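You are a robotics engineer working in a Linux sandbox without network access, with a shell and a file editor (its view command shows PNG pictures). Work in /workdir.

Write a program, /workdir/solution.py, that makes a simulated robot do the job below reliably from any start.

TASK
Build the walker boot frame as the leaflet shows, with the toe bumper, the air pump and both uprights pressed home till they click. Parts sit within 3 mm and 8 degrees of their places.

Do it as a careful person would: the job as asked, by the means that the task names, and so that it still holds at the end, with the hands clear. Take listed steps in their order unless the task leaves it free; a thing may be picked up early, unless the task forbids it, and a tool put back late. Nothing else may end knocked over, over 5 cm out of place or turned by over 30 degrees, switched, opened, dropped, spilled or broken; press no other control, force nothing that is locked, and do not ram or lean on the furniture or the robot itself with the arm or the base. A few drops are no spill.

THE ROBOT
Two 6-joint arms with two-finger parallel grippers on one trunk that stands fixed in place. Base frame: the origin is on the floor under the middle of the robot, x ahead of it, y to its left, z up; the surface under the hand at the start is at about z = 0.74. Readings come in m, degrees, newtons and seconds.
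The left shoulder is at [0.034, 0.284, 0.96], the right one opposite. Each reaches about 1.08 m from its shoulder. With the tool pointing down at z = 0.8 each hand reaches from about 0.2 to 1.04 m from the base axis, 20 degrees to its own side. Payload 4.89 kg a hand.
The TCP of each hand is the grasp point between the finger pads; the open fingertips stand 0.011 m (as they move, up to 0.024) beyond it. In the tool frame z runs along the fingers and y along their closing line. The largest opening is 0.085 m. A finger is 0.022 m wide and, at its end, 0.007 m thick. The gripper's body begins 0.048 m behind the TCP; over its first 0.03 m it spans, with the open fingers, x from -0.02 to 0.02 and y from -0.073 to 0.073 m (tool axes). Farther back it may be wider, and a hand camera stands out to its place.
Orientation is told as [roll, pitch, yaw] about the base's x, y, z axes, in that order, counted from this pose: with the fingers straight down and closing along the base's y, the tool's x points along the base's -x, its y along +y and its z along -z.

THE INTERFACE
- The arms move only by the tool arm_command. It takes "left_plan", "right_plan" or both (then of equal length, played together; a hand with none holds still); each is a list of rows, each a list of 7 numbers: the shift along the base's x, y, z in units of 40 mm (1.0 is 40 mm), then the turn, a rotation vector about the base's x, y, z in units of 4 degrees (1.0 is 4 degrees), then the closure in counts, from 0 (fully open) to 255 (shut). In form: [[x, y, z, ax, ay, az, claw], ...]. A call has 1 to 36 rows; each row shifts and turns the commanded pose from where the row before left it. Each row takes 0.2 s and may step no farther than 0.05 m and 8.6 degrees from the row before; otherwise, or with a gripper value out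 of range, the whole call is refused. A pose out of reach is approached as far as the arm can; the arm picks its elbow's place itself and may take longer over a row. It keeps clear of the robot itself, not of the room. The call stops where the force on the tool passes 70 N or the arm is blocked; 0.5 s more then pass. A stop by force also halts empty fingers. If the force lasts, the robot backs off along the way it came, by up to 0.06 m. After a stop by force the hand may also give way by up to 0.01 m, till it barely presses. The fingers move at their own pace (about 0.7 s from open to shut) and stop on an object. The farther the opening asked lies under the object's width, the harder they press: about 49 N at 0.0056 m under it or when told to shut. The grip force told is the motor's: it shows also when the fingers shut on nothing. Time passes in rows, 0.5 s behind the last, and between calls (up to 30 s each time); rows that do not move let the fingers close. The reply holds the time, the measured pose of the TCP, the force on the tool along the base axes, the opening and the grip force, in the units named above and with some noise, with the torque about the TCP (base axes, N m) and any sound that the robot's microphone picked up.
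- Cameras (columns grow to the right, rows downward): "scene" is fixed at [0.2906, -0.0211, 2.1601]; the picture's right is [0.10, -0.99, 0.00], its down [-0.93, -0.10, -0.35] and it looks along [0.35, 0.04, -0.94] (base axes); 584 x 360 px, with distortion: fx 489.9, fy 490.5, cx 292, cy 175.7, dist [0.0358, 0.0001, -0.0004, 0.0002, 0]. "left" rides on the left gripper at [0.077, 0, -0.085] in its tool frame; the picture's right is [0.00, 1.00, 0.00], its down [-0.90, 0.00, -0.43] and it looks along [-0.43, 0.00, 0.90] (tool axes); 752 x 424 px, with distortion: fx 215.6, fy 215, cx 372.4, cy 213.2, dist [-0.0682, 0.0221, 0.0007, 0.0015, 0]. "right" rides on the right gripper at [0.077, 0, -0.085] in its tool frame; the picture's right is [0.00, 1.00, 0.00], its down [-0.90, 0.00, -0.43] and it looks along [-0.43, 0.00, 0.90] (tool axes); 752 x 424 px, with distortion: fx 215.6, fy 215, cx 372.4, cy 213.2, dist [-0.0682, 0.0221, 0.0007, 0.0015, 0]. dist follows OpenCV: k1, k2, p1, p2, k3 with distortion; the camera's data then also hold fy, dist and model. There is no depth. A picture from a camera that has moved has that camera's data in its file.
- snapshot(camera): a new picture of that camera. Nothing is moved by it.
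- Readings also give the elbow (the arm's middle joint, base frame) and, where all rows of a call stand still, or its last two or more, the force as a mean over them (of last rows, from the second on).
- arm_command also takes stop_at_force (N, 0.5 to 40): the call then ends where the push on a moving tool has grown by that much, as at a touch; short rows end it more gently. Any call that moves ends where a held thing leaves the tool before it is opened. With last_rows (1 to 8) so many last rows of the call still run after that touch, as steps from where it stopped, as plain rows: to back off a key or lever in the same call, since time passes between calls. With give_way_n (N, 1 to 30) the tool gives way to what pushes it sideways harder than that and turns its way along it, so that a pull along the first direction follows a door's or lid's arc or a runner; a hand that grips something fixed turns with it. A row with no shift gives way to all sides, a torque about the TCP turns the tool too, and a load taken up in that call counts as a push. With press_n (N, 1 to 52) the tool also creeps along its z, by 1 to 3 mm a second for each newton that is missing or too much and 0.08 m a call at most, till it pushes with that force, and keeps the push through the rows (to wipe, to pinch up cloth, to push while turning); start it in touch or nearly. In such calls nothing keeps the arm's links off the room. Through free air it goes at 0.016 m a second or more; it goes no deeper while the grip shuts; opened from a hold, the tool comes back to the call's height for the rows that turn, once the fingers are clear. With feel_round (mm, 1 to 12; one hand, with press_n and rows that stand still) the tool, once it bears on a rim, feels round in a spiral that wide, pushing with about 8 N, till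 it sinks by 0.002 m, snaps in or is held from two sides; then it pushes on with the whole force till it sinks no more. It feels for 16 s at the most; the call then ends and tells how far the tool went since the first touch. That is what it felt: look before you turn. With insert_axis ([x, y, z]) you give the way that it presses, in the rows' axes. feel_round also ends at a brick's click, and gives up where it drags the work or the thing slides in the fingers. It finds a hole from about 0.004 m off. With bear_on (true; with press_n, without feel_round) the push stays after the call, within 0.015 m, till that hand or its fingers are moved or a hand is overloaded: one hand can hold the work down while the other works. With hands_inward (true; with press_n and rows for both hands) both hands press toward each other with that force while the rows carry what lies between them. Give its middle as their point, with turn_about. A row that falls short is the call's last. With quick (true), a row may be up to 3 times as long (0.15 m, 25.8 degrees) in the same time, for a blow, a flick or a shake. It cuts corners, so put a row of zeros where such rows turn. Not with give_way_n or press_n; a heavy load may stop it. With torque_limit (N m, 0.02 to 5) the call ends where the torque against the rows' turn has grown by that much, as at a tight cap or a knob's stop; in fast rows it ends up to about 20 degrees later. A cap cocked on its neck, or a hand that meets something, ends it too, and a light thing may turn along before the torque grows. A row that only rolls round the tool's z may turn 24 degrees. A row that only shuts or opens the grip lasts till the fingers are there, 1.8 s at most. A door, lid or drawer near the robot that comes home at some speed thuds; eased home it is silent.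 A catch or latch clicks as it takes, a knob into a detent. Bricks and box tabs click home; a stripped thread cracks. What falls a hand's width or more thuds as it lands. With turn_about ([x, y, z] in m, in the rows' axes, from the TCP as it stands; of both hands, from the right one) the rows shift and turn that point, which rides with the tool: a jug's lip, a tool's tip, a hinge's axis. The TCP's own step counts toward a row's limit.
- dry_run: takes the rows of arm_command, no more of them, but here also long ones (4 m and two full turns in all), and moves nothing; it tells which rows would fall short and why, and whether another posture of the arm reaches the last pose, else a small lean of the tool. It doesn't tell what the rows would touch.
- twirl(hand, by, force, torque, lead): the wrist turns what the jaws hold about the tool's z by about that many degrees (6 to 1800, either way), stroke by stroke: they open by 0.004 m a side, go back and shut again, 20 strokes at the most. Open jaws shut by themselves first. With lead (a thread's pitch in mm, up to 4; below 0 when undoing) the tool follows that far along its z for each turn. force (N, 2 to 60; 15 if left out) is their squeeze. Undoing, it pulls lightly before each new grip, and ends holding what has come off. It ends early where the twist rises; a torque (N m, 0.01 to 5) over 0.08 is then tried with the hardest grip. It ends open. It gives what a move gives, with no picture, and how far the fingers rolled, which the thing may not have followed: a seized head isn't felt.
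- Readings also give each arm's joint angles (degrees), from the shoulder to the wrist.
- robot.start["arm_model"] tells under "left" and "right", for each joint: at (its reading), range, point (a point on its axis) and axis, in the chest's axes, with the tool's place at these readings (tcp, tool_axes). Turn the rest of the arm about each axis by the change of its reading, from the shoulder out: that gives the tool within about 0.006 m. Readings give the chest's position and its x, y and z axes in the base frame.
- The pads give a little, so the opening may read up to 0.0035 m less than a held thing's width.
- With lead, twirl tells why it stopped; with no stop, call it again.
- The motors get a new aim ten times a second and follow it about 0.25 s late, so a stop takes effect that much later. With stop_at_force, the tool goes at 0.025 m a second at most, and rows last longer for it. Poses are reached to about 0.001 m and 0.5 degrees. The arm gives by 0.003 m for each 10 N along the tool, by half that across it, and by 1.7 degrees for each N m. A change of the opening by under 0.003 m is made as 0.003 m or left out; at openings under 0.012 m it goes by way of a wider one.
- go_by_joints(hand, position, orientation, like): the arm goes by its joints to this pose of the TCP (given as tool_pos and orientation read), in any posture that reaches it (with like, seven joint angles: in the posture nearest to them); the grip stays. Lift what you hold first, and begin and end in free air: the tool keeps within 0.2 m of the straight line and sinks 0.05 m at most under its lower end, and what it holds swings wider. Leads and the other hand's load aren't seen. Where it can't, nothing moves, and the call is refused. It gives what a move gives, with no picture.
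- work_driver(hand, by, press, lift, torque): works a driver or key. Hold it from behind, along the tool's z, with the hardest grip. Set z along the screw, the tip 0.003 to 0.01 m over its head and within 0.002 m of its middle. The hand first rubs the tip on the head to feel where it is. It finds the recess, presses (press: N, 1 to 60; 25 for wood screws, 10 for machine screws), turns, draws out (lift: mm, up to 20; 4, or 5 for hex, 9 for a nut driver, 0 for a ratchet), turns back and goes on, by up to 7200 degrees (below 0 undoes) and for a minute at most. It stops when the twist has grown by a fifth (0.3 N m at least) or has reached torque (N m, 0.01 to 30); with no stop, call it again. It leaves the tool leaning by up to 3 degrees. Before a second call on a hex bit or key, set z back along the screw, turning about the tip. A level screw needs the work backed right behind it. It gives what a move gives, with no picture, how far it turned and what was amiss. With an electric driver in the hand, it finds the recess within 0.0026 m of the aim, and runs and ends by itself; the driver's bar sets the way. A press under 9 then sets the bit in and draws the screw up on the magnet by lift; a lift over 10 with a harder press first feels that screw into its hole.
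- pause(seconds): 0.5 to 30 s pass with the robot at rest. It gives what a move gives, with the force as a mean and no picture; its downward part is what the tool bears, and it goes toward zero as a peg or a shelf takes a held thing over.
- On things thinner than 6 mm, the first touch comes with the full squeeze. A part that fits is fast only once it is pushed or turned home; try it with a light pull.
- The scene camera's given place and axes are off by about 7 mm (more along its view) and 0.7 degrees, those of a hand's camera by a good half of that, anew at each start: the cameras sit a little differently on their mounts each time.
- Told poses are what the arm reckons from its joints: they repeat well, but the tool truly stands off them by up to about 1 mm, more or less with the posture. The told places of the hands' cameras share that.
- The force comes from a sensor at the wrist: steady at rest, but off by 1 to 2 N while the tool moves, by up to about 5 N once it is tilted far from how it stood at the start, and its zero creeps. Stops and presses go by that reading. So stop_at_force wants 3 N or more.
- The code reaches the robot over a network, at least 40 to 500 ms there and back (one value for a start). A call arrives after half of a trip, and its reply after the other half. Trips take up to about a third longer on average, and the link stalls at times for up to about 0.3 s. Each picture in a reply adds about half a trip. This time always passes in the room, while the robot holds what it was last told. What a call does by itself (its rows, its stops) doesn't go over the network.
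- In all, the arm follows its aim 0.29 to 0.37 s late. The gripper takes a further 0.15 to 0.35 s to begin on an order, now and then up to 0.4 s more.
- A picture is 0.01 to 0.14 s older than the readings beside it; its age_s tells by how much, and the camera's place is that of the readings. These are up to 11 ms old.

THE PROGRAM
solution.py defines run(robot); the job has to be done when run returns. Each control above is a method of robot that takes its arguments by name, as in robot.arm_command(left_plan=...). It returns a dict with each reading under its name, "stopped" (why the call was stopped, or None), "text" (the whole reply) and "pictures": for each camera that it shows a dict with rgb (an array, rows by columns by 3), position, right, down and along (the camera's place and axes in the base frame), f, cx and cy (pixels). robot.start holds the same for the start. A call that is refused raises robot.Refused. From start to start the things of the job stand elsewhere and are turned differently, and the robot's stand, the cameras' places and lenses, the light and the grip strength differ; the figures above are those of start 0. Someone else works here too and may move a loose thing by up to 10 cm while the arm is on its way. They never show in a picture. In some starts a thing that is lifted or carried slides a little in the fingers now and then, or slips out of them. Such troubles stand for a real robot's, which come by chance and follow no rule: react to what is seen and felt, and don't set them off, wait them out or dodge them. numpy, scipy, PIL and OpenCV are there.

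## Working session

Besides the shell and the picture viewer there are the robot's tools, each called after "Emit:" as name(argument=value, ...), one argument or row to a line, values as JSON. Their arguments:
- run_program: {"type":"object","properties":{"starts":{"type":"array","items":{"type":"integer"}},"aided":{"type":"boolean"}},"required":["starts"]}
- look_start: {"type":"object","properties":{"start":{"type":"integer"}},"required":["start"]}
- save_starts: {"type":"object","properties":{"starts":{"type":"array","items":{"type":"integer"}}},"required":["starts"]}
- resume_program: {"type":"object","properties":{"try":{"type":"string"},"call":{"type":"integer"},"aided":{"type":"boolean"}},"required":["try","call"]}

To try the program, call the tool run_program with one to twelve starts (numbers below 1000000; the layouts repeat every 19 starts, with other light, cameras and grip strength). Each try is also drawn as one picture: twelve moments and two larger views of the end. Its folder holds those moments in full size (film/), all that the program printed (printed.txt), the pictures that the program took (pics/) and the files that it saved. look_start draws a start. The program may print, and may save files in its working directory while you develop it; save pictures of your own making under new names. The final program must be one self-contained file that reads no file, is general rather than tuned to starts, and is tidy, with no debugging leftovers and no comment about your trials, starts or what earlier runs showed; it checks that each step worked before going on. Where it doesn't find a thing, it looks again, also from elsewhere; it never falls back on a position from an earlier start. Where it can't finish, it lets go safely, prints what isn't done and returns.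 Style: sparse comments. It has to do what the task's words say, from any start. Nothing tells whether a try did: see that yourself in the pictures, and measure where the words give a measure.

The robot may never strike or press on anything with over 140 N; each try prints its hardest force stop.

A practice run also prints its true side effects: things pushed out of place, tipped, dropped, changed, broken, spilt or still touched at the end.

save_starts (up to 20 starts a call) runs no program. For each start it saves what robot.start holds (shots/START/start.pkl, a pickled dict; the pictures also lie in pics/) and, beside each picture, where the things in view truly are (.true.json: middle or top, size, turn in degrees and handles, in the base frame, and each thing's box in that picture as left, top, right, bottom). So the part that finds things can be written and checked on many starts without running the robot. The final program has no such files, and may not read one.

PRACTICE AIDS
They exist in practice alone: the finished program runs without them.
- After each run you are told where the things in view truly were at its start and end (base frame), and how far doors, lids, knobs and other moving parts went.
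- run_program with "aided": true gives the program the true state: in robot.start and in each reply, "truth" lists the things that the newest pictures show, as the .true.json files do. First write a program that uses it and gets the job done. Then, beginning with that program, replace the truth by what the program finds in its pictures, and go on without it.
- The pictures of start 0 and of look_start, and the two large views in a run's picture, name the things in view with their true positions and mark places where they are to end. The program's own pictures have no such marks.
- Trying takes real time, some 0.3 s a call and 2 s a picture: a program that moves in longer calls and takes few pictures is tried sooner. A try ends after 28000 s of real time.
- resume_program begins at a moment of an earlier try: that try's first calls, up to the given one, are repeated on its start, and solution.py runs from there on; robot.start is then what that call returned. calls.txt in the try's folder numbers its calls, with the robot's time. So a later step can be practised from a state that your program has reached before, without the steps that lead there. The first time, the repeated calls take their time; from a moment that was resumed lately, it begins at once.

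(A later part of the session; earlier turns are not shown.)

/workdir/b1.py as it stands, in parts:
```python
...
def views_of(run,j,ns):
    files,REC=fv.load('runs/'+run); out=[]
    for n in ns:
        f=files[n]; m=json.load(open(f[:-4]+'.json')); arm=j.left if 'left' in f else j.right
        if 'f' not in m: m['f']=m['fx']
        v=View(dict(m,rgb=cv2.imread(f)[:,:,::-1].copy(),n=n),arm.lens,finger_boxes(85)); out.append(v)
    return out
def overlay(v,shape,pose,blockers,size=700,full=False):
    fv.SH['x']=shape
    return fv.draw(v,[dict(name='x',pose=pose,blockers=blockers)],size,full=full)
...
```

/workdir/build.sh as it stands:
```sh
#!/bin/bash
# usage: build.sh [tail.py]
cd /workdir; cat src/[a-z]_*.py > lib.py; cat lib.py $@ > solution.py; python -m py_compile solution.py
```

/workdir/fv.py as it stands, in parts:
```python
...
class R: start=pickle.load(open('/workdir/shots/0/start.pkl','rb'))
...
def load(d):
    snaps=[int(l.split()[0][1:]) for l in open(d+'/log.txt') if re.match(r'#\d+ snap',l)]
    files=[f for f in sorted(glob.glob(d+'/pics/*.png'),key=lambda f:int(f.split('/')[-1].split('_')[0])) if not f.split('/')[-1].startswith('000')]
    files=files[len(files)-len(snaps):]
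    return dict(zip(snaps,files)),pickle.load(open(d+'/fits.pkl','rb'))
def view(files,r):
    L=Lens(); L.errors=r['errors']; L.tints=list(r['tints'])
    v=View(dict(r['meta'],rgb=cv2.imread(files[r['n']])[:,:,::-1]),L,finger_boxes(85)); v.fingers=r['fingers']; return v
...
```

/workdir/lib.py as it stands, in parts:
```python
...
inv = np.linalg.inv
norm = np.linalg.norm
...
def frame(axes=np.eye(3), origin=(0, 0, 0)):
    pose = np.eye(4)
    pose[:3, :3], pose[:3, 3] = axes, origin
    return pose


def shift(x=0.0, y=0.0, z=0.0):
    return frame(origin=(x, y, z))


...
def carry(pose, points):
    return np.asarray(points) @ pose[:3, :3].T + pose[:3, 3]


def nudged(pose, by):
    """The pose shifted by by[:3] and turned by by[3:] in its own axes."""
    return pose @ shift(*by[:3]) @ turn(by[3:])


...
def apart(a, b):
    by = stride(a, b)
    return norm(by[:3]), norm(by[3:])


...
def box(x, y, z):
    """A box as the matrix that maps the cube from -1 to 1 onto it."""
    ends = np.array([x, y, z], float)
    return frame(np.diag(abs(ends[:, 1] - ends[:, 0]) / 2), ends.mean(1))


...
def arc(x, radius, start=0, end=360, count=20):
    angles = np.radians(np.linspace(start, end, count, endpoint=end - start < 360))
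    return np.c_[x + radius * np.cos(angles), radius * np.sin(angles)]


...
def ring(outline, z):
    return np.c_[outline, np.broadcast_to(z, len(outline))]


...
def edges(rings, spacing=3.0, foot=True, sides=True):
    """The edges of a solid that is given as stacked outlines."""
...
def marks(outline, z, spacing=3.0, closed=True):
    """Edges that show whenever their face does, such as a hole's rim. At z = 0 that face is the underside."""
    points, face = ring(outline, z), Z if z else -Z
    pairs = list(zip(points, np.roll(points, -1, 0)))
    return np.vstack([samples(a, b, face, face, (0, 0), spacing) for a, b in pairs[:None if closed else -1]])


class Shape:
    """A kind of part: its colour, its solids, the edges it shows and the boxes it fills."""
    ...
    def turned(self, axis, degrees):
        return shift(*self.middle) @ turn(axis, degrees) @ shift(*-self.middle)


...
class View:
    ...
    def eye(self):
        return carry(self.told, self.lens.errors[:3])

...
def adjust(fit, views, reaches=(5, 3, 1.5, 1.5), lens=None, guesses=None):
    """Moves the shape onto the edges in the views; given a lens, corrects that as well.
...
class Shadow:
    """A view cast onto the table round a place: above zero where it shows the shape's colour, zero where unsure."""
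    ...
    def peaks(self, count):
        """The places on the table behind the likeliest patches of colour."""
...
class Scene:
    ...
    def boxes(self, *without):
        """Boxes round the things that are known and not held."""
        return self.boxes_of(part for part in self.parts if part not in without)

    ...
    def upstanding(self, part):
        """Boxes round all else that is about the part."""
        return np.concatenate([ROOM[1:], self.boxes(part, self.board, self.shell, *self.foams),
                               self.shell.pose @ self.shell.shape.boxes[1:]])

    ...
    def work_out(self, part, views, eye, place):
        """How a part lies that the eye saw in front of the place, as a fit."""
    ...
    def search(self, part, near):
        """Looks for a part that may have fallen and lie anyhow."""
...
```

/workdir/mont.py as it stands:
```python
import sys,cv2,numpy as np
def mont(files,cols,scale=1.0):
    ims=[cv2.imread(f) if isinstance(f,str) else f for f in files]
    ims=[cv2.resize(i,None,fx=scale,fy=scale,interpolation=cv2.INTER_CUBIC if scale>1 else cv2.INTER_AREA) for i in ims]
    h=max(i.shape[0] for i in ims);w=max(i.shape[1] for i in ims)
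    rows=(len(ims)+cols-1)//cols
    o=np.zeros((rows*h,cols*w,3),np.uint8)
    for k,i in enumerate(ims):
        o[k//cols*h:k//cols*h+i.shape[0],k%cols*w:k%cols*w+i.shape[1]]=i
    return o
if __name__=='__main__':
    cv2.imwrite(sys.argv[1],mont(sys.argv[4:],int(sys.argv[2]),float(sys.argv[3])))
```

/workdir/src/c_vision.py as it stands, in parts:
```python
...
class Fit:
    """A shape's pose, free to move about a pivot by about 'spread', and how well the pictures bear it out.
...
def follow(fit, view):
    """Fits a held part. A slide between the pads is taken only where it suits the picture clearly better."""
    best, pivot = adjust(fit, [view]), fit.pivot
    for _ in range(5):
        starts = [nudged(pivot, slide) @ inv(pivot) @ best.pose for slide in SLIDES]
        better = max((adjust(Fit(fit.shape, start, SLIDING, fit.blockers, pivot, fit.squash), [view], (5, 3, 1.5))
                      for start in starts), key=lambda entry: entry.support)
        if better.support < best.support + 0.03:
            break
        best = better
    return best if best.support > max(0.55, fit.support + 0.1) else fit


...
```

View /workdir/v/a.png

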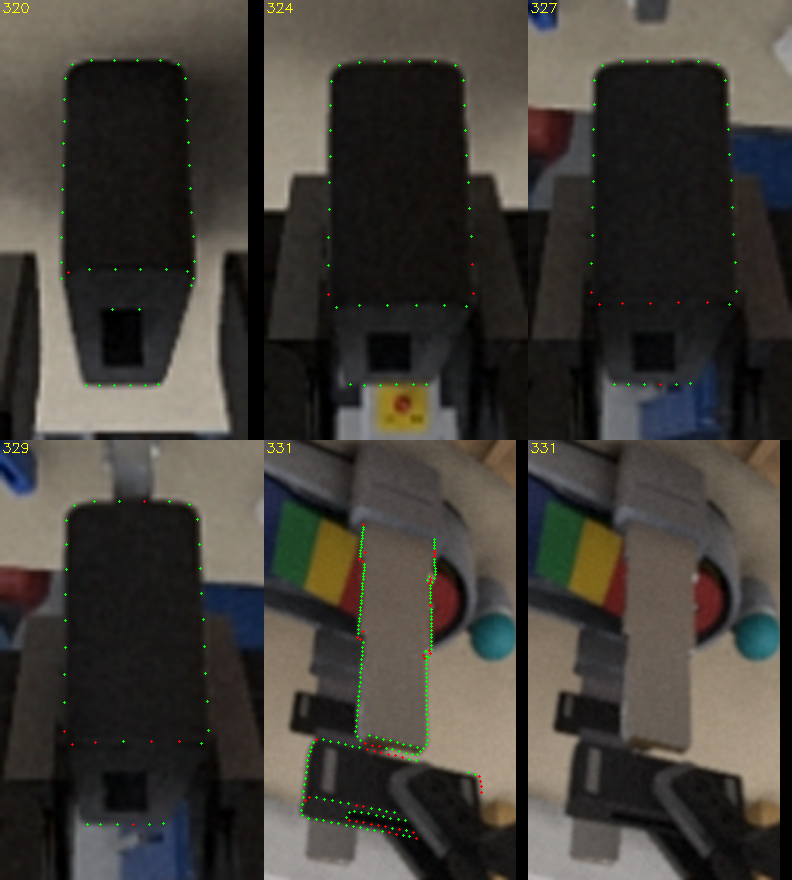

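```bash
cd /workdir; cat > wg.py <<'E'
import re,sys,numpy as np
for d in sys.argv[1:]:
    L=open(d+'/log.txt').read().split('\n'); 
    for i,l in enumerate(L):
        if l.startswith('>> slide_in') and ('guide' in l or 'tip' in l):
            pre=[x for x in L[i-40:i] if 'fit[aim_from_aside]' in x or 'fit[aim]' in x]
            if not pre: continue
            m=re.search(r'v\[(\d+)\] sup([\d.]+) n(\d+).* d\[([^\]]*)\]',pre[-1]); dd=np.array(m[4].split(),float)
            P=[];k=i+1;pops=0
            while not L[k].startswith(('<<','!!')):
                mm=re.search(r'-> \[([^\]]*)\]',L[k])
                if mm: P.append(np.array(mm[1].split(),float)); pops+='pop' in L[k]
                k+=1
            ax=np.array([np.cos(np.radians(-78)),np.sin(np.radians(-78)),0]); ay=np.array([-ax[1],ax[0],0])
            o=P[-1]-P[0]
            print(d[5:],l[17:].ljust(18),f'v{m[1]} sup{m[2]} n{m[3]} side-corr {-(dd[0]*.766-dd[2]*.643):5.1f} up {dd[0]*.643+dd[2]*.766:5.1f} | calls {len(P):2d} final along {o@ax:5.1f} across {o@ay:5.1f} pops {pops}',L[k][11:17])
E
python wg.py runs/029_* runs/032_* | sort -k3,4 -s
```

```text
029_start1008 far narrow guide   v364 sup0.72 n78 side-corr  -0.4 up  -0.1 | calls  3 final along  -0.0 across  -0.1 pops 0  0.203
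029_start1008 near narrow guide  v401 sup0.61 n79 side-corr  -0.0 up   0.3 | calls  3 final along  -0.2 across   0.6 pops 0  0.106
029_start1010 far narrow guide   v365 sup0.86 n81 side-corr  -1.7 up  -0.5 | calls  3 final along  -0.9 across   0.4 pops 0  0.261
029_start1010 near narrow guide  v402 sup0.86 n80 side-corr  -0.0 up  -0.5 | calls  3 final along  -0.7 across  -0.7 pops 0  0.632
029_start1012 far narrow guide   v361 sup0.89 n81 side-corr  -0.9 up  -0.8 | calls  3 final along   0.3 across   0.1 pops 0  -0.13
029_start1012 near narrow guide  v398 sup0.87 n79 side-corr   1.0 up  -0.1 | calls  7 final along   0.5 across  -0.5 pops 3  0.100
029_start1013 far narrow guide   v377 sup0.92 n75 side-corr  -0.1 up   0.6 | calls  3 final along   0.8 across  -0.5 pops 0  -0.48
029_start1013 near narrow guide  v414 sup0.82 n79 side-corr   0.3 up   0.7 | calls  3 final along   0.3 across  -0.1 pops 0  -0.12
032_start1009 far narrow guide   v402 sup0.92 n77 side-corr   0.2 up   0.5 | calls  3 final along  -0.4 across   0.2 pops 0  -0.29
032_start1009 near narrow guide  v440 sup0.87 n79 side-corr  -0.2 up  -0.4 | calls  3 final along   0.4 across  -0.9 pops 1  0.570
032_start1030 far narrow guide   v374 sup0.75 n77 side-corr  -1.3 up  -0.7 | calls  3 final along  -0.3 across  -0.1 pops 0  -0.33
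032_start1030 near narrow guide  v412 sup0.60 n81 side-corr  -1.8 up   0.7 | calls  3 final along   0.8 across  -0.6 pops 0  -0.75
029_start1008 far tip            v438 sup0.81 n32 side-corr  -0.2 up  -0.0 | calls  3 final along  -0.1 across  -0.5 pops 0  -0.02
029_start1010 far tip            v439 sup0.95 n34 side-corr  -1.2 up  -0.0 | calls  5 final along  -0.3 across  -1.2 pops 2  0.037
029_start1012 far tip            v448 sup0.87 n32 side-corr   0.2 up   1.0 | calls  3 final along   0.1 across   0.3 pops 0  -0.68
032_start1030 far tip            v450 sup0.78 n31 side-corr  -1.3 up   0.3 | calls  3 final along   0.2 across   0.3 pops 0  -0.58
029_start1013 far tip            v451 sup0.89 n32 side-corr  -0.5 up   0.7 | calls  3 final along   0.4 across   0.0 pops 0  -1.01
032_start1009 far tip            v478 sup0.84 n33 side-corr  -0.4 up   0.2 | calls  3 final along  -0.7 across  -0.1 pops 1  -0.47
029_start1008 near tip           v475 sup0.98 n32 side-corr   0.4 up  -0.2 | calls  3 final along  -0.3 across   0.1 pops 0  0.859
029_start1010 near tip           v478 sup0.95 n32 side-corr   1.0 up  -0.2 | calls  3 final along  -0.1 across  -0.5 pops 0  0.735
029_start1012 near tip           v485 sup0.99 n34 side-corr   1.5 up   0.7 | calls  3 final along  -0.3 across   0.5 pops 0  -0.10
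029_start1013 near tip           v488 sup0.96 n32 side-corr  -0.2 up   0.6 | calls  3 final along  -0.3 across  -0.8 pops 0  -0.09
032_start1030 near tip           v489 sup0.95 n31 side-corr  -1.3 up   0.6 | calls  5 final along   0.5 across  -0.0 pops 2  -0.16
032_start1009 near tip           v516 sup0.99 n34 side-corr   0.7 up  -0.0 | calls  5 final along  -0.4 across  -0.6 pops 1  0.466
029_start1008 far wide guide     v292 sup0.68 n84 side-corr  -1.3 up  -1.3 | calls  5 final along   0.2 across   1.1 pops 0  0.743
029_start1008 near wide guide    v333 sup0.56 n85 side-corr  -0.7 up   1.0 | calls 11 final along  -0.2 across   1.3 pops 0  -0.47
029_start1010 far wide guide     v301 sup0.73 n88 side-corr  -1.7 up  -1.3 | calls  5 final along  -0.0 across   0.8 pops 0  0.847
029_start1010 near wide guide    v326 sup0.83 n85 side-corr   0.1 up  -0.4 | calls  5 final along   0.1 across   0.5 pops 0  0.698
029_start1012 far wide guide     v297 sup0.80 n87 side-corr   0.6 up   0.6 | calls  5 final along   0.3 across   0.1 pops 0  0.239
029_start1012 near wide guide    v322 sup0.86 n86 side-corr   0.3 up   0.4 | calls  5 final along  -0.4 across  -0.3 pops 0  0.459
029_start1013 far wide guide     v297 sup0.86 n81 side-corr  -0.7 up  -0.3 | calls  5 final along  -0.2 across   1.4 pops 0  -0.28
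029_start1013 near wide guide    v336 sup0.80 n78 side-corr   0.0 up   0.8 | calls  7 final along  -0.6 across  -0.2 pops 0  -0.33
032_start1009 far wide guide     v320 sup0.85 n83 side-corr  -0.3 up   0.7 | calls  5 final along   0.3 across   0.5 pops 0  -0.16
032_start1009 near wide guide    v362 sup0.79 n83 side-corr   1.4 up  -0.1 | calls  5 final along  -0.8 across   0.5 pops 0  0.752
032_start1030 far wide guide     v306 sup0.73 n79 side-corr  -0.8 up  -0.3 | calls  5 final along   0.6 across  -0.4 pops 0  -0.18
032_start1030 near wide guide    v331 sup0.61 n83 side-corr  -3.0 up   0.9 | calls 23 final along  -1.7 across  -0.3 pops 2  -1.23
```

```bash
cd /workdir; python fv.py 032_start1030 700 2 331:guide 331:guide:raw
```

```text
(no output)
```

View /workdir/v/a.png

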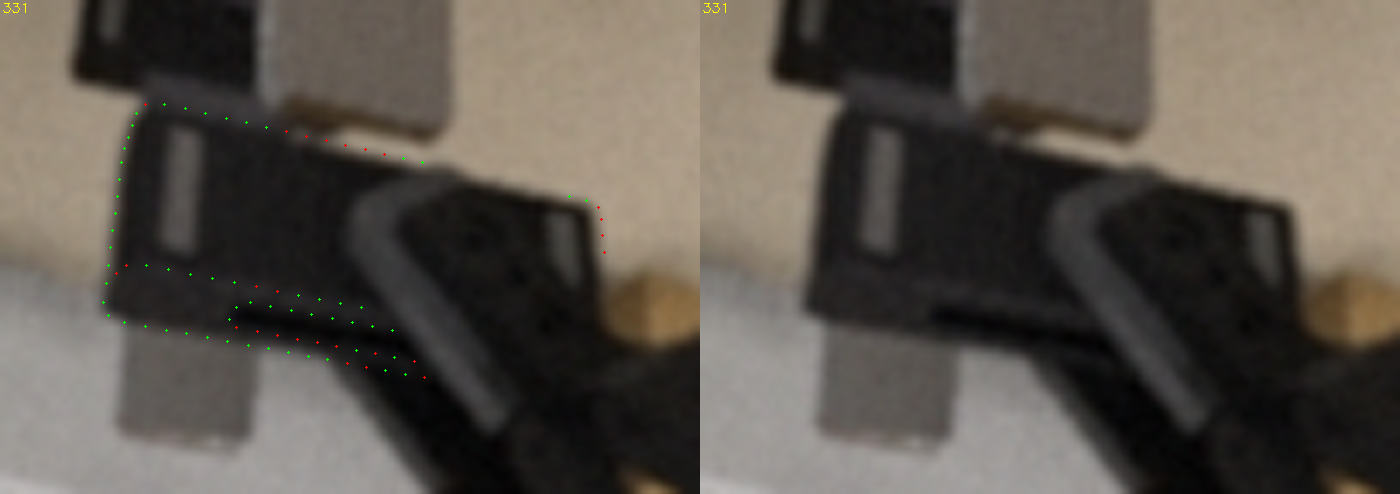

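```bash
cd /workdir; cat > s1.py <<'E'
import sys,glob
from fv import *
np.set_printoptions(precision=2,suppress=True,linewidth=200)
class F2(Fit):
    def drawn(s,c):
        k=1+c[6]; return nudged(s.pivot,c[:6])@np.diag([k,k,k,1])@inv(s.pivot)@s.first
for d in sorted(glob.glob('runs/029_*')+glob.glob('runs/032_*')):
    files,REC=load(d)
    for r in REC:
        if r['caller'] in('aim_from_aside',) and 'wide' in r['name']:
            v=view(files,r); sh=SH[r['name']]; out=[]
            mid=frame(r['pivot'][:3,:3],carry(r['first'],sh.middle))
            for cls,sp in((Fit,0),(F2,.01),(F2,.025)):
                f=adjust(cls(sh,r['first'],(2,.05,2,.03,.1,.03,sp+1e-6),r['blockers'],mid),[v]); dd=f.change
                out.append(f'{-(dd[0]*.766-dd[2]*.643):5.2f} s{f.support:.2f} k{dd[6]:6.3f}')
            print(d[5:],r['n'],' | '.join(out))
E
python s1.py
```

```text
029_start1008 292 -1.27 s0.67 k-0.000 | -0.43 s0.66 k-0.023 | -0.24 s0.67 k-0.028
029_start1008 333 -0.68 s0.58 k-0.000 | -0.23 s0.67 k-0.015 | -0.10 s0.65 k-0.019
029_start1010 301 -1.70 s0.73 k-0.000 | -1.46 s0.74 k-0.008 | -1.39 s0.71 k-0.010
029_start1010 326  0.07 s0.85 k-0.000 |  0.19 s0.83 k-0.005 |  0.21 s0.85 k-0.006
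029_start1012 297  0.55 s0.80 k-0.000 |  0.80 s0.80 k-0.007 |  0.85 s0.80 k-0.009
029_start1012 322  0.35 s0.84 k-0.000 |  0.46 s0.88 k-0.004 |  0.46 s0.88 k-0.005
029_start1013 297 -0.74 s0.86 k-0.000 | -0.46 s0.86 k-0.008 | -0.42 s0.86 k-0.010
029_start1013 336  0.01 s0.80 k 0.000 |  0.16 s0.79 k-0.004 |  0.19 s0.79 k-0.005
032_start1009 320 -0.29 s0.85 k-0.000 | -0.12 s0.84 k-0.006 | -0.07 s0.85 k-0.008
032_start1009 362  1.40 s0.79 k-0.000 |  1.55 s0.79 k-0.005 |  1.58 s0.79 k-0.005
032_start1030 306 -0.77 s0.75 k-0.000 | -0.26 s0.78 k-0.015 | -0.14 s0.77 k-0.018
032_start1030 331 -3.00 s0.63 k-0.000 | -2.24 s0.71 k-0.022 | -2.02 s0.74 k-0.028
```

```bash
cd /workdir; cat gr.py; python gr.py runs/029_* runs/032_* | cut -c1-200 | head -40; grep -c SLID runs/032_*/log.txt
```

```text
"""large in-hand changes / weak fits: gr.py dirs"""
import sys,re,numpy as np
for d in sys.argv[1:]:
    print('==',d); k=0
    for l in open(d+'/log.txt'):
        if l.startswith('>> pick'): k=0
        m=re.search(r'fit\[grip\] (.*) v\[(\d+)\] sup(\S+) n(\d+) tinge(\S+) d\[(.*?)\]',l)
        if m:
            c=np.array(m[6].split(),float); k+=1
            if np.linalg.norm(c[:3])>1.7 or np.linalg.norm(c[3:6])>2 or float(m[3])<.55: print('  ',m[2],m[1],'look',k,'sup',m[3],'n',m[4],c[:6].round(1))
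== runs/029_start1008
   186 bumper look 2 sup 0.53 n 84 [-0.   0.   0.   0.   0.2  0. ]
   188 bumper look 3 sup 0.53 n 84 [ 0.1 -0.1 -0.2  0.   0.3 -0.1]
   218 far upright look 2 sup 0.85 n 120 [-0.7 -0.2  0.9 -0.1 -4.1  0.1]
== runs/029_start1010
== runs/029_start1011
== runs/029_start1012
   124 red wedge look 1 sup 0.20 n 131 [ 0.5  0.1  1.  -0.  -1.3  0.1]
   140 red wedge look 2 sup 0.79 n 131 [ 0.2 -0.1  1.9 -0.  -0.2 -0. ]
   164 pump look 2 sup 0.48 n 42 [ 0.4 -0.1 -0.6  0.   0.7  0. ]
   207 bumper look 3 sup 0.52 n 82 [ 0.1 -0.1 -0.4 -0.2 -0.  -0.3]
== runs/029_start1013
   127 red wedge look 2 sup 0.86 n 127 [ 0.6 -0.   3.5 -0.3  0.4 -0. ]
   129 red wedge look 3 sup 0.38 n 129 [ 1.7 -0.2  1.   0.   0.2 -0.2]
   152 pump look 2 sup 0.53 n 42 [ 0.1 -0.  -0.1  0.  -0.5 -0. ]
== runs/029_start1020
== runs/032_start1009
   79 insole look 4 sup 0.63 n 121 [ 0.   0.  -0.4 -0.   2.2 -0.1]
   178 pump look 2 sup 0.54 n 41 [ 0.4 -0.2 -0.6 -0.1 -0.3  0.1]
   512 far tip look 2 sup 0.71 n 29 [ 0.  -0.2  0.8 -0.1  5.3  0.2]
== runs/032_start1030
   206 bumper look 3 sup 0.50 n 88 [ 0.2  0.  -0.6  0.2 -0.2 -0.1]
   286 far wide guide look 2 sup 0.51 n 105 [ 0.  -0.2  0.2 -0.1  0.6  0.2]
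== runs/032_start1039
runs/032_start1009/log.txt:2
runs/032_start1030/log.txt:0
runs/032_start1039/log.txt:0
```

```bash
cd /workdir; python - <<'E'
import re
p='src/c_vision.py'; s=open(p).read()
s=s.replace("    return best if best.support > max(0.55, fit.support + 0.1) else fit","    return best if best.support > max(0.55, fit.support + 0.04 + 6 / (fit.seen + 1)) else fit")
open(p,'w').write(s)
E
./build.sh; cat > s2.py <<'E'
import sys,glob,collections
from fv import *
rng=np.random.default_rng(0); T=collections.defaultdict(list)
for d in sys.argv[1:]:
    files,REC=load(d)
    for r in REC:
        if r['caller']=='grip':
            v=view(files,r); sh=SH[r['name']]; pv=r['pivot']; k=r['name'].replace('far ','')
            f0=Fit(sh,r['first'],r['spread'],r['blockers'],pv,r['squash']); g=follow(f0,v)
            by=np.array([rng.normal(0,3),0,abs(rng.normal(0,2)),0,rng.normal(0,5),0])
            f1=Fit(sh,nudged(pv,by)@inv(pv)@f0.pose,r['spread'],r['blockers'],pv,r['squash']); h=follow(f1,v)
            e=lambda f:(norm(carry(f.pose,sh.middle)-carry(f0.pose,sh.middle)),apart(f.pose,f0.pose)[1])
            T[k].append([g is not f0,*e(f1),*e(h),h.support,f0.support])
for k,a in T.items():
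    a=np.array(a,float); ok=lambda i:((a[:,i]<1.5)&(a[:,i+1]<2.5))
    print(k.ljust(14),len(a),'false',int(a[:,0].sum()),'plain ok %.2f follow ok %.2f'%(ok(1).mean(),ok(3).mean()),'bad:',' '.join('%.1f/%.0f/s%.2f'%(x[3],x[4],x[5]) for x in a[~ok(3)][:7]))
E
python s2.py runs/029_start10{08,10,12} runs/032_start1039 > /tmp/a.txt & python s2.py runs/029_start1013 runs/032_start10{09,30} > /tmp/b.txt; wait; cat /tmp/a.txt /tmp/b.txt
```

```text
insole         12 false 0 plain ok 0.58 follow ok 0.92 bad: 1.1/3/s0.52
green wedge    12 false 0 plain ok 0.67 follow ok 1.00 bad: 
yellow wedge   14 false 0 plain ok 0.79 follow ok 1.00 bad: 
red wedge      13 false 0 plain ok 0.62 follow ok 0.92 bad: 3.4/6/s0.20
pump           9 false 0 plain ok 0.11 follow ok 0.22 bad: 0.7/4/s0.75 11.3/28/s0.57 11.7/29/s0.71 3.4/7/s0.64 0.6/8/s0.67 4.3/5/s0.29 0.3/6/s0.59
bumper         9 false 0 plain ok 0.33 follow ok 0.22 bad: 0.9/3/s0.55 2.1/1/s0.37 4.2/4/s0.40 1.8/3/s0.65 1.2/3/s0.61 3.0/1/s0.58 1.5/3/s0.55
upright        18 false 0 plain ok 0.44 follow ok 0.56 bad: 2.0/0/s0.85 1.9/0/s0.86 2.7/1/s0.88 3.8/3/s0.84 3.2/1/s0.85 2.0/2/s0.80 2.1/1/s0.80
wide guide     23 false 0 plain ok 0.22 follow ok 0.26 bad: 2.1/1/s0.62 1.6/2/s0.57 2.6/1/s0.69 2.9/2/s0.54 4.9/8/s0.64 2.4/2/s0.78 1.7/1/s0.80
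narrow guide   28 false 0 plain ok 0.39 follow ok 0.50 bad: 2.0/2/s0.83 2.1/2/s0.94 3.5/0/s0.54 3.8/7/s0.68 1.8/2/s0.85 5.0/2/s0.70 1.6/3/s0.80
tip            30 false 0 plain ok 0.30 follow ok 0.37 bad: 5.2/4/s0.51 1.9/1/s0.70 2.4/1/s0.81 4.5/2/s0.58 2.8/13/s0.57 2.6/8/s0.72 1.7/13/s0.76
insole         11 false 0 plain ok 0.64 follow ok 1.00 bad: 
green wedge    9 false 0 plain ok 0.78 follow ok 1.00 bad: 
yellow wedge   11 false 0 plain ok 0.64 follow ok 1.00 bad: 
red wedge      9 false 1 plain ok 0.44 follow ok 0.89 bad: 12.1/3/s0.82
pump           9 false 0 plain ok 0.00 follow ok 0.00 bad: 0.4/4/s0.73 5.3/8/s0.27 11.5/31/s0.63 0.5/9/s0.90 0.5/3/s0.60 0.5/4/s0.53 2.5/4/s0.68
bumper         9 false 0 plain ok 0.22 follow ok 0.33 bad: 1.1/4/s0.64 2.2/4/s0.64 5.4/13/s0.60 2.0/1/s0.49 0.7/4/s0.64 2.8/6/s0.57
upright        18 false 0 plain ok 0.22 follow ok 0.56 bad: 2.1/1/s0.84 2.4/2/s0.72 3.2/0/s0.77 3.2/1/s0.87 1.6/0/s0.88 2.2/1/s0.92 1.8/1/s0.86
wide guide     24 false 0 plain ok 0.17 follow ok 0.42 bad: 2.0/1/s0.82 0.9/4/s0.69 2.9/2/s0.79 1.5/3/s0.74 3.0/0/s0.71 3.7/5/s0.78 3.1/6/s0.67
narrow guide   28 false 0 plain ok 0.29 follow ok 0.50 bad: 3.2/4/s0.86 3.1/5/s0.76 1.9/1/s0.79 1.9/3/s0.73 1.9/1/s0.78 0.7/3/s0.84 0.9/15/s0.66
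tip            30 false 0 plain ok 0.30 follow ok 0.47 bad: 2.3/1/s0.57 2.9/7/s0.69 2.6/4/s0.61 0.6/3/s0.70 0.8/3/s0.91 18.7/10/s0.89 2.5/4/s0.76
```

```bash
cd /workdir; cat b1.py | head -40; grep -n "work_out\|snap" runs/032_start1039/log.txt | sed -n '55,200p' | awk '{printf "%s %s | ", $1, $2}' | cut -c1-1200
```

```text
import off,fv,cv2,pickle,glob,json,sys
from lib import *
from mont import mont
def views_of(run,j,ns):
    files,REC=fv.load('runs/'+run); out=[]
    for n in ns:
        f=files[n]; m=json.load(open(f[:-4]+'.json')); arm=j.left if 'left' in f else j.right
        if 'f' not in m: m['f']=m['fx']
        v=View(dict(m,rgb=cv2.imread(f)[:,:,::-1].copy(),n=n),arm.lens,finger_boxes(85)); out.append(v)
    return out
def overlay(v,shape,pose,blockers,size=700,full=False):
    fv.SH['x']=shape
    return fv.draw(v,[dict(name='x',pose=pose,blockers=blockers)],size,full=full)
if __name__=='__main__':
    j=off.load('runs/028_start3/crash.pkl')
    V=views_of('028_start3',j,[3,5,7,9,12,14,16])
    b=j.board; bl=j.boxes(*j.parts)
    for v in V:
        f=adjust(Fit(b.shape,b.settled(),LOOSELY,bl),[v]); print(v.picture['n'],f.pose[:3,3],f.support,f.seen)
    f=adjust(Fit(b.shape,b.settled(),(8,8,.8,.2,.2,2),bl),V,(8,5,3,1.5)); print(f.pose[:3,3],f.support,f.seen)
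    cv2.imwrite('v/a.png',mont([overlay(v,b.shape,f.pose,bl,760) for v in (V[3],V[6])],2))
317:#162 snap | 319:#164 snap | 320:>> work_out | 321:<< work_out | 329:#167 snap | 334:#169 snap | 336:#171 snap | 338:#173 snap | 340:#175 snap | 341:>> work_out | 342:<< work_out | 350:#178 snap | 355:#180 snap | 357:#182 snap | 359:#184 snap | 361:#186 snap | 362:>> work_out | 363:<< work_out | 368:#188 snap | 371:#190 snap | 378:#193 snap | 383:#195 snap | 385:#197 snap | 387:#199 snap | 389:#201 snap | 390:>> work_out | 391:<< work_out | 399:#204 snap | 404:#206 snap | 406:#208 snap | 408:#210 snap | 410:#212 snap | 411:>> work_out | 412:<< work_out | 417:#214 snap | 420:#216 snap | 427:#219 snap | 432:#221 snap | 434:#223 snap | 436:#225 snap | 438:#227 snap | 439:>> work_out | 440:<< work_out | 
```

```bash
cd /workdir; cat > s3.py <<'E'
from b1 import *
import lib
np.set_printoptions(precision=1,suppress=True)
j=off.load('runs/032_start1039/crash.pkl'); p=j.pump; p.pose=None
for ns in ([158,160,162,164],[169,171,173,175],[180,182,184,186],[195,197,199,201],[206,208,210,212]):
    V=views_of('032_start1039',j,ns)
    pl=next(Shadow(V[0],p.shape,j.upstanding(p),np.array([1012,160,740.]),260,2).peaks(3))
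    f=j.work_out(p,V,V[0].eye,pl); sh=p.shape
    pose=shift(*carry(f.pose,sh.middle))@shift(*-sh.middle)
    l=adjust(Fit(sh,pose,(2,2,2,.05,.05,2),f.blockers),V)
    print(ns,carry(f.pose,sh.middle),'tilt %.0f'%np.degrees(np.arccos(f.pose[2,2])),'%.2f'%f.support,f.seen,'| level',l.pose[:3,3],'%.2f'%l.support)
cv2.imwrite('v/a.png',mont([overlay(v,sh,l.pose,f.blockers,330) for v in V],4))
E
python s3.py
```

```text
[158, 160, 162, 164] [1014.3  160.5  754.9] tilt 16 0.85 165 | level [1013.8  160.5  738.4] 0.82
[169, 171, 173, 175] [1014.9  159.9  754.6] tilt 23 0.86 175 | level [1013.9  160.3  738.5] 0.81
[180, 182, 184, 186] [1015.3  159.7  754.3] tilt 27 0.88 166 | level [1014.   160.5  738.4] 0.78
[195, 197, 199, 201] [1014.9  159.7  754.6] tilt 26 0.92 165 | level [1013.6  160.4  738.7] 0.82
[206, 208, 210, 212] [1015.7  159.5  754.5] tilt 37 0.86 170 | level [1013.9  160.5  738.4] 0.79
```

View /workdir/v/a.png

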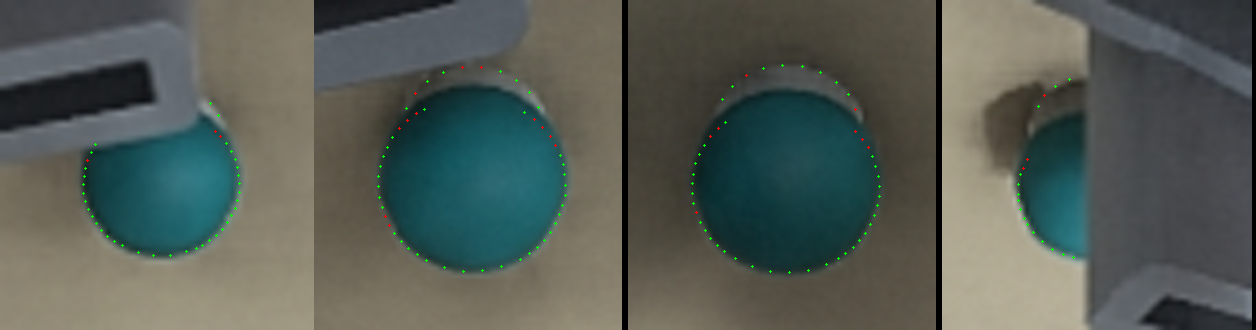

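```bash
cd /workdir; cat > s4.py <<'E'
from b1 import *
import lib,itertools
np.set_printoptions(precision=1,suppress=True)
def shape(r=18.6,h=13.2,z=21.2,rb=15.1,low=-55):
    slopes=np.radians(np.linspace(low,80,11))
    bulb=np.array([ring(arc(0,a,count=24),b) for a,b in zip(r*np.cos(slopes),z+h*np.sin(slopes))])
    solid=np.array([ring(arc(0,rb,count=24),0),*bulb[3:]])
    foot=edges(solid); 
    return Shape('teal',[solid],[marks(arc(0,4.3,count=12),0)],[foot[foot[:,2]<.1],edges(bulb,foot=False)],boxes=[box((-15,15),(-15,15),(0,33.5))],repeat=1)
j=off.load('runs/032_start1039/crash.pkl'); p=j.pump; p.pose=None; bl=j.boxes(j.board)
S=[views_of('032_start1039',j,ns) for ns in ([158,160,162,164],[180,182,184,186],[206,208,210,212])]
import fv
G=[]
for d in ('runs/032_start1009','runs/032_start1030','runs/029_start1012','runs/029_start1013'):
    files,REC=fv.load(d); R=[r for r in REC if r['name']=='pump' and r['caller']=='refit'][-2:]
    G.append(([fv.view(files,r) for r in R],R[0]['rigid'],R[0]['blockers']))
def score(sh,show=False):
    t=[]
    for V,P,b in [(V,shift(1014,160.5,739.3),bl) for V in S]+G:
        P=P.copy(); P[2,3]=739.3
        l=adjust(Fit(sh,P,(2,2,.7,.05,.05,2),b),V); t.append(l.support)
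        if show:
            f=max((adjust(Fit(sh,l.pose@sh.turned(a,k),(3,3,3,6,6,6),b),V) for a in(X,Y) for k in(-30,0,30)),key=lambda f:f.seen*(f.support-.4))
            print('  level %.2f n%d z%.1f free %.2f tilt %.0f'%(l.support,l.seen,l.pose[2,3],f.support,np.degrees(np.arccos(f.pose[2,2]))))
    return np.mean(t)
print(score(p.shape,1)); x=np.array([18.6,13.2,21.2,15.1]); best=score(shape(*x),1); print(best)
for st in(.8,.8,.4,.4,.2,.2):
    for d in np.vstack([np.eye(4),-np.eye(4),[[0,1,-1,0],[0,-1,1,0]]]):
        s=score(shape(*(x+st*d)))
        if s>best: best,x=s,x+st*d
print(x,best); score(shape(*x),1)
E
time python s4.py
```

```text
  level 0.81 n154 z738.5 free 0.92 tilt 24
  level 0.77 n155 z738.6 free 0.88 tilt 25
  level 0.77 n156 z738.6 free 0.89 tilt 25
  level 0.67 n92 z738.4 free 0.77 tilt 24
  level 0.66 n92 z738.5 free 0.88 tilt 21
  level 0.60 n90 z738.6 free 0.74 tilt 22
  level 0.67 n92 z738.6 free 0.77 tilt 22
0.70924395
  level 0.77 n165 z738.3 free 0.86 tilt 25
  level 0.72 n166 z738.3 free 0.82 tilt 25
  level 0.71 n167 z738.3 free 0.85 tilt 26
  level 0.50 n107 z738.5 free 0.88 tilt 30
  level 0.51 n106 z738.6 free 0.83 tilt 24
  level 0.48 n107 z738.7 free 0.82 tilt 23
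  level 0.55 n107 z738.8 free 0.82 tilt 22
0.60620934
[19.  16.8 18.8 15.5] 0.88078594
  level 0.93 n157 z738.6 free 0.93 tilt 2
  level 0.91 n157 z738.7 free 0.92 tilt 3
  level 0.90 n160 z738.6 free 0.90 tilt 9
  level 0.89 n104 z737.4 free 0.90 tilt 1
  level 0.84 n102 z737.5 free 0.86 tilt 3
  level 0.84 n102 z737.4 free 0.82 tilt 1
  level 0.86 n104 z737.8 free 0.85 tilt 2
real	0m18.672s
user	0m17.765s
sys	0m0.283s
```

```bash
cd /workdir; sed -i 's/(2,2,.7,.05,.05,2)/(2,2,.12,.05,.05,2)/; s/print(score(p.shape,1)); x=np.array(\[18.6,13.2,21.2,15.1\]); best=score(shape(\*x),1)/x=np.array([18.9,17,17,15.3]); best=score(shape(*x))/; s/for st in(.8,.8,.4,.4,.2,.2)/for st in(.8,.8,.4,.4,.4,.2,.2,.2)/' s4.py; python s4.py; python - <<'E'
import json,glob
for f in glob.glob('/workdir/shots/0/pics/*scene.true.json'):
    d=json.load(open(f)); d=d if isinstance(d,list) else d.get('things') or list(d.values())[0]
    for t in d:
        if 'pump' in t['name']: print(t)
E
ls runs/005_start0/*.pkl | tr '\n' ' '
```

```text
0.8249644
[18.9 16.8 17.4 15.9] 0.8801497
  level 0.92 n158 z739.4 free 0.93 tilt 1
  level 0.92 n158 z739.5 free 0.92 tilt 1
  level 0.91 n159 z739.4 free 0.93 tilt 2
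  level 0.87 n104 z739.3 free 0.86 tilt 8
  level 0.85 n103 z739.3 free 0.87 tilt 2
  level 0.83 n102 z739.2 free 0.79 tilt 10
  level 0.87 n104 z739.3 free 0.87 tilt 1
{'name': 'air pump', 'centre': [1.047, 0.268, 0.757], 'size': [0.038, 0.038, 0.034], 'yaw': -98.0, 'tilt': 0, 'foot_top_z': [0.74, 0.773], 'box': [226, 93, 237, 106]}
runs/005_start0/bump_a.pkl runs/005_start0/bump_b.pkl runs/005_start0/bump_c.pkl runs/005_start0/bump_d.pkl runs/005_start0/bump_own.pkl runs/005_start0/bump_u0.pkl runs/005_start0/bump_u1.pkl runs/005_start0/bump_u2.pkl runs/005_start0/bump_u3.pkl runs/005_start0/pump_a.pkl runs/005_start0/pump_b.pkl runs/005_start0/pump_c.pkl runs/005_start0/pump_d.pkl runs/005_start0/pump_own.pkl runs/005_start0/pump_u0.pkl runs/005_start0/pump_u1.pkl runs/005_start0/pump_u2.pkl runs/005_start0/pump_u3.pkl runs/005_start0/tip_a.pkl runs/005_start0/tip_b.pkl runs/005_start0/tip_c.pkl runs/005_start0/tip_d.pkl runs/005_start0/tip_own.pkl runs/005_start0/tip_u0.pkl runs/005_start0/tip_u1.pkl runs/005_start0/tip_u2.pkl runs/005_start0/tip_u3.pkl 
```

```bash
cd /workdir; cat show.py | head -20; python show.py runs/005_start0 4 2 300,60,460,260 pump_u0 pump_u1 pump_u2 pump_u3 2>&1 | tail -3
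```

```text
import sys,pickle,cv2
from mont import mont
d=sys.argv[1];cols=int(sys.argv[2]);sc=float(sys.argv[3]);crop=eval(sys.argv[4])
o=[]
for n in sys.argv[5:]:
    im=pickle.load(open(f'{d}/{n}.pkl','rb'))['pic']['rgb'][:,:,::-1]
    if crop: im=im[crop[1]:crop[3],crop[0]:crop[2]]
    im=im[::-1,::-1].copy();cv2.putText(im,n,(3,12),0,.4,(0,255,255));o.append(im)
cv2.imwrite('v/a.png',mont(o,cols,sc))
```

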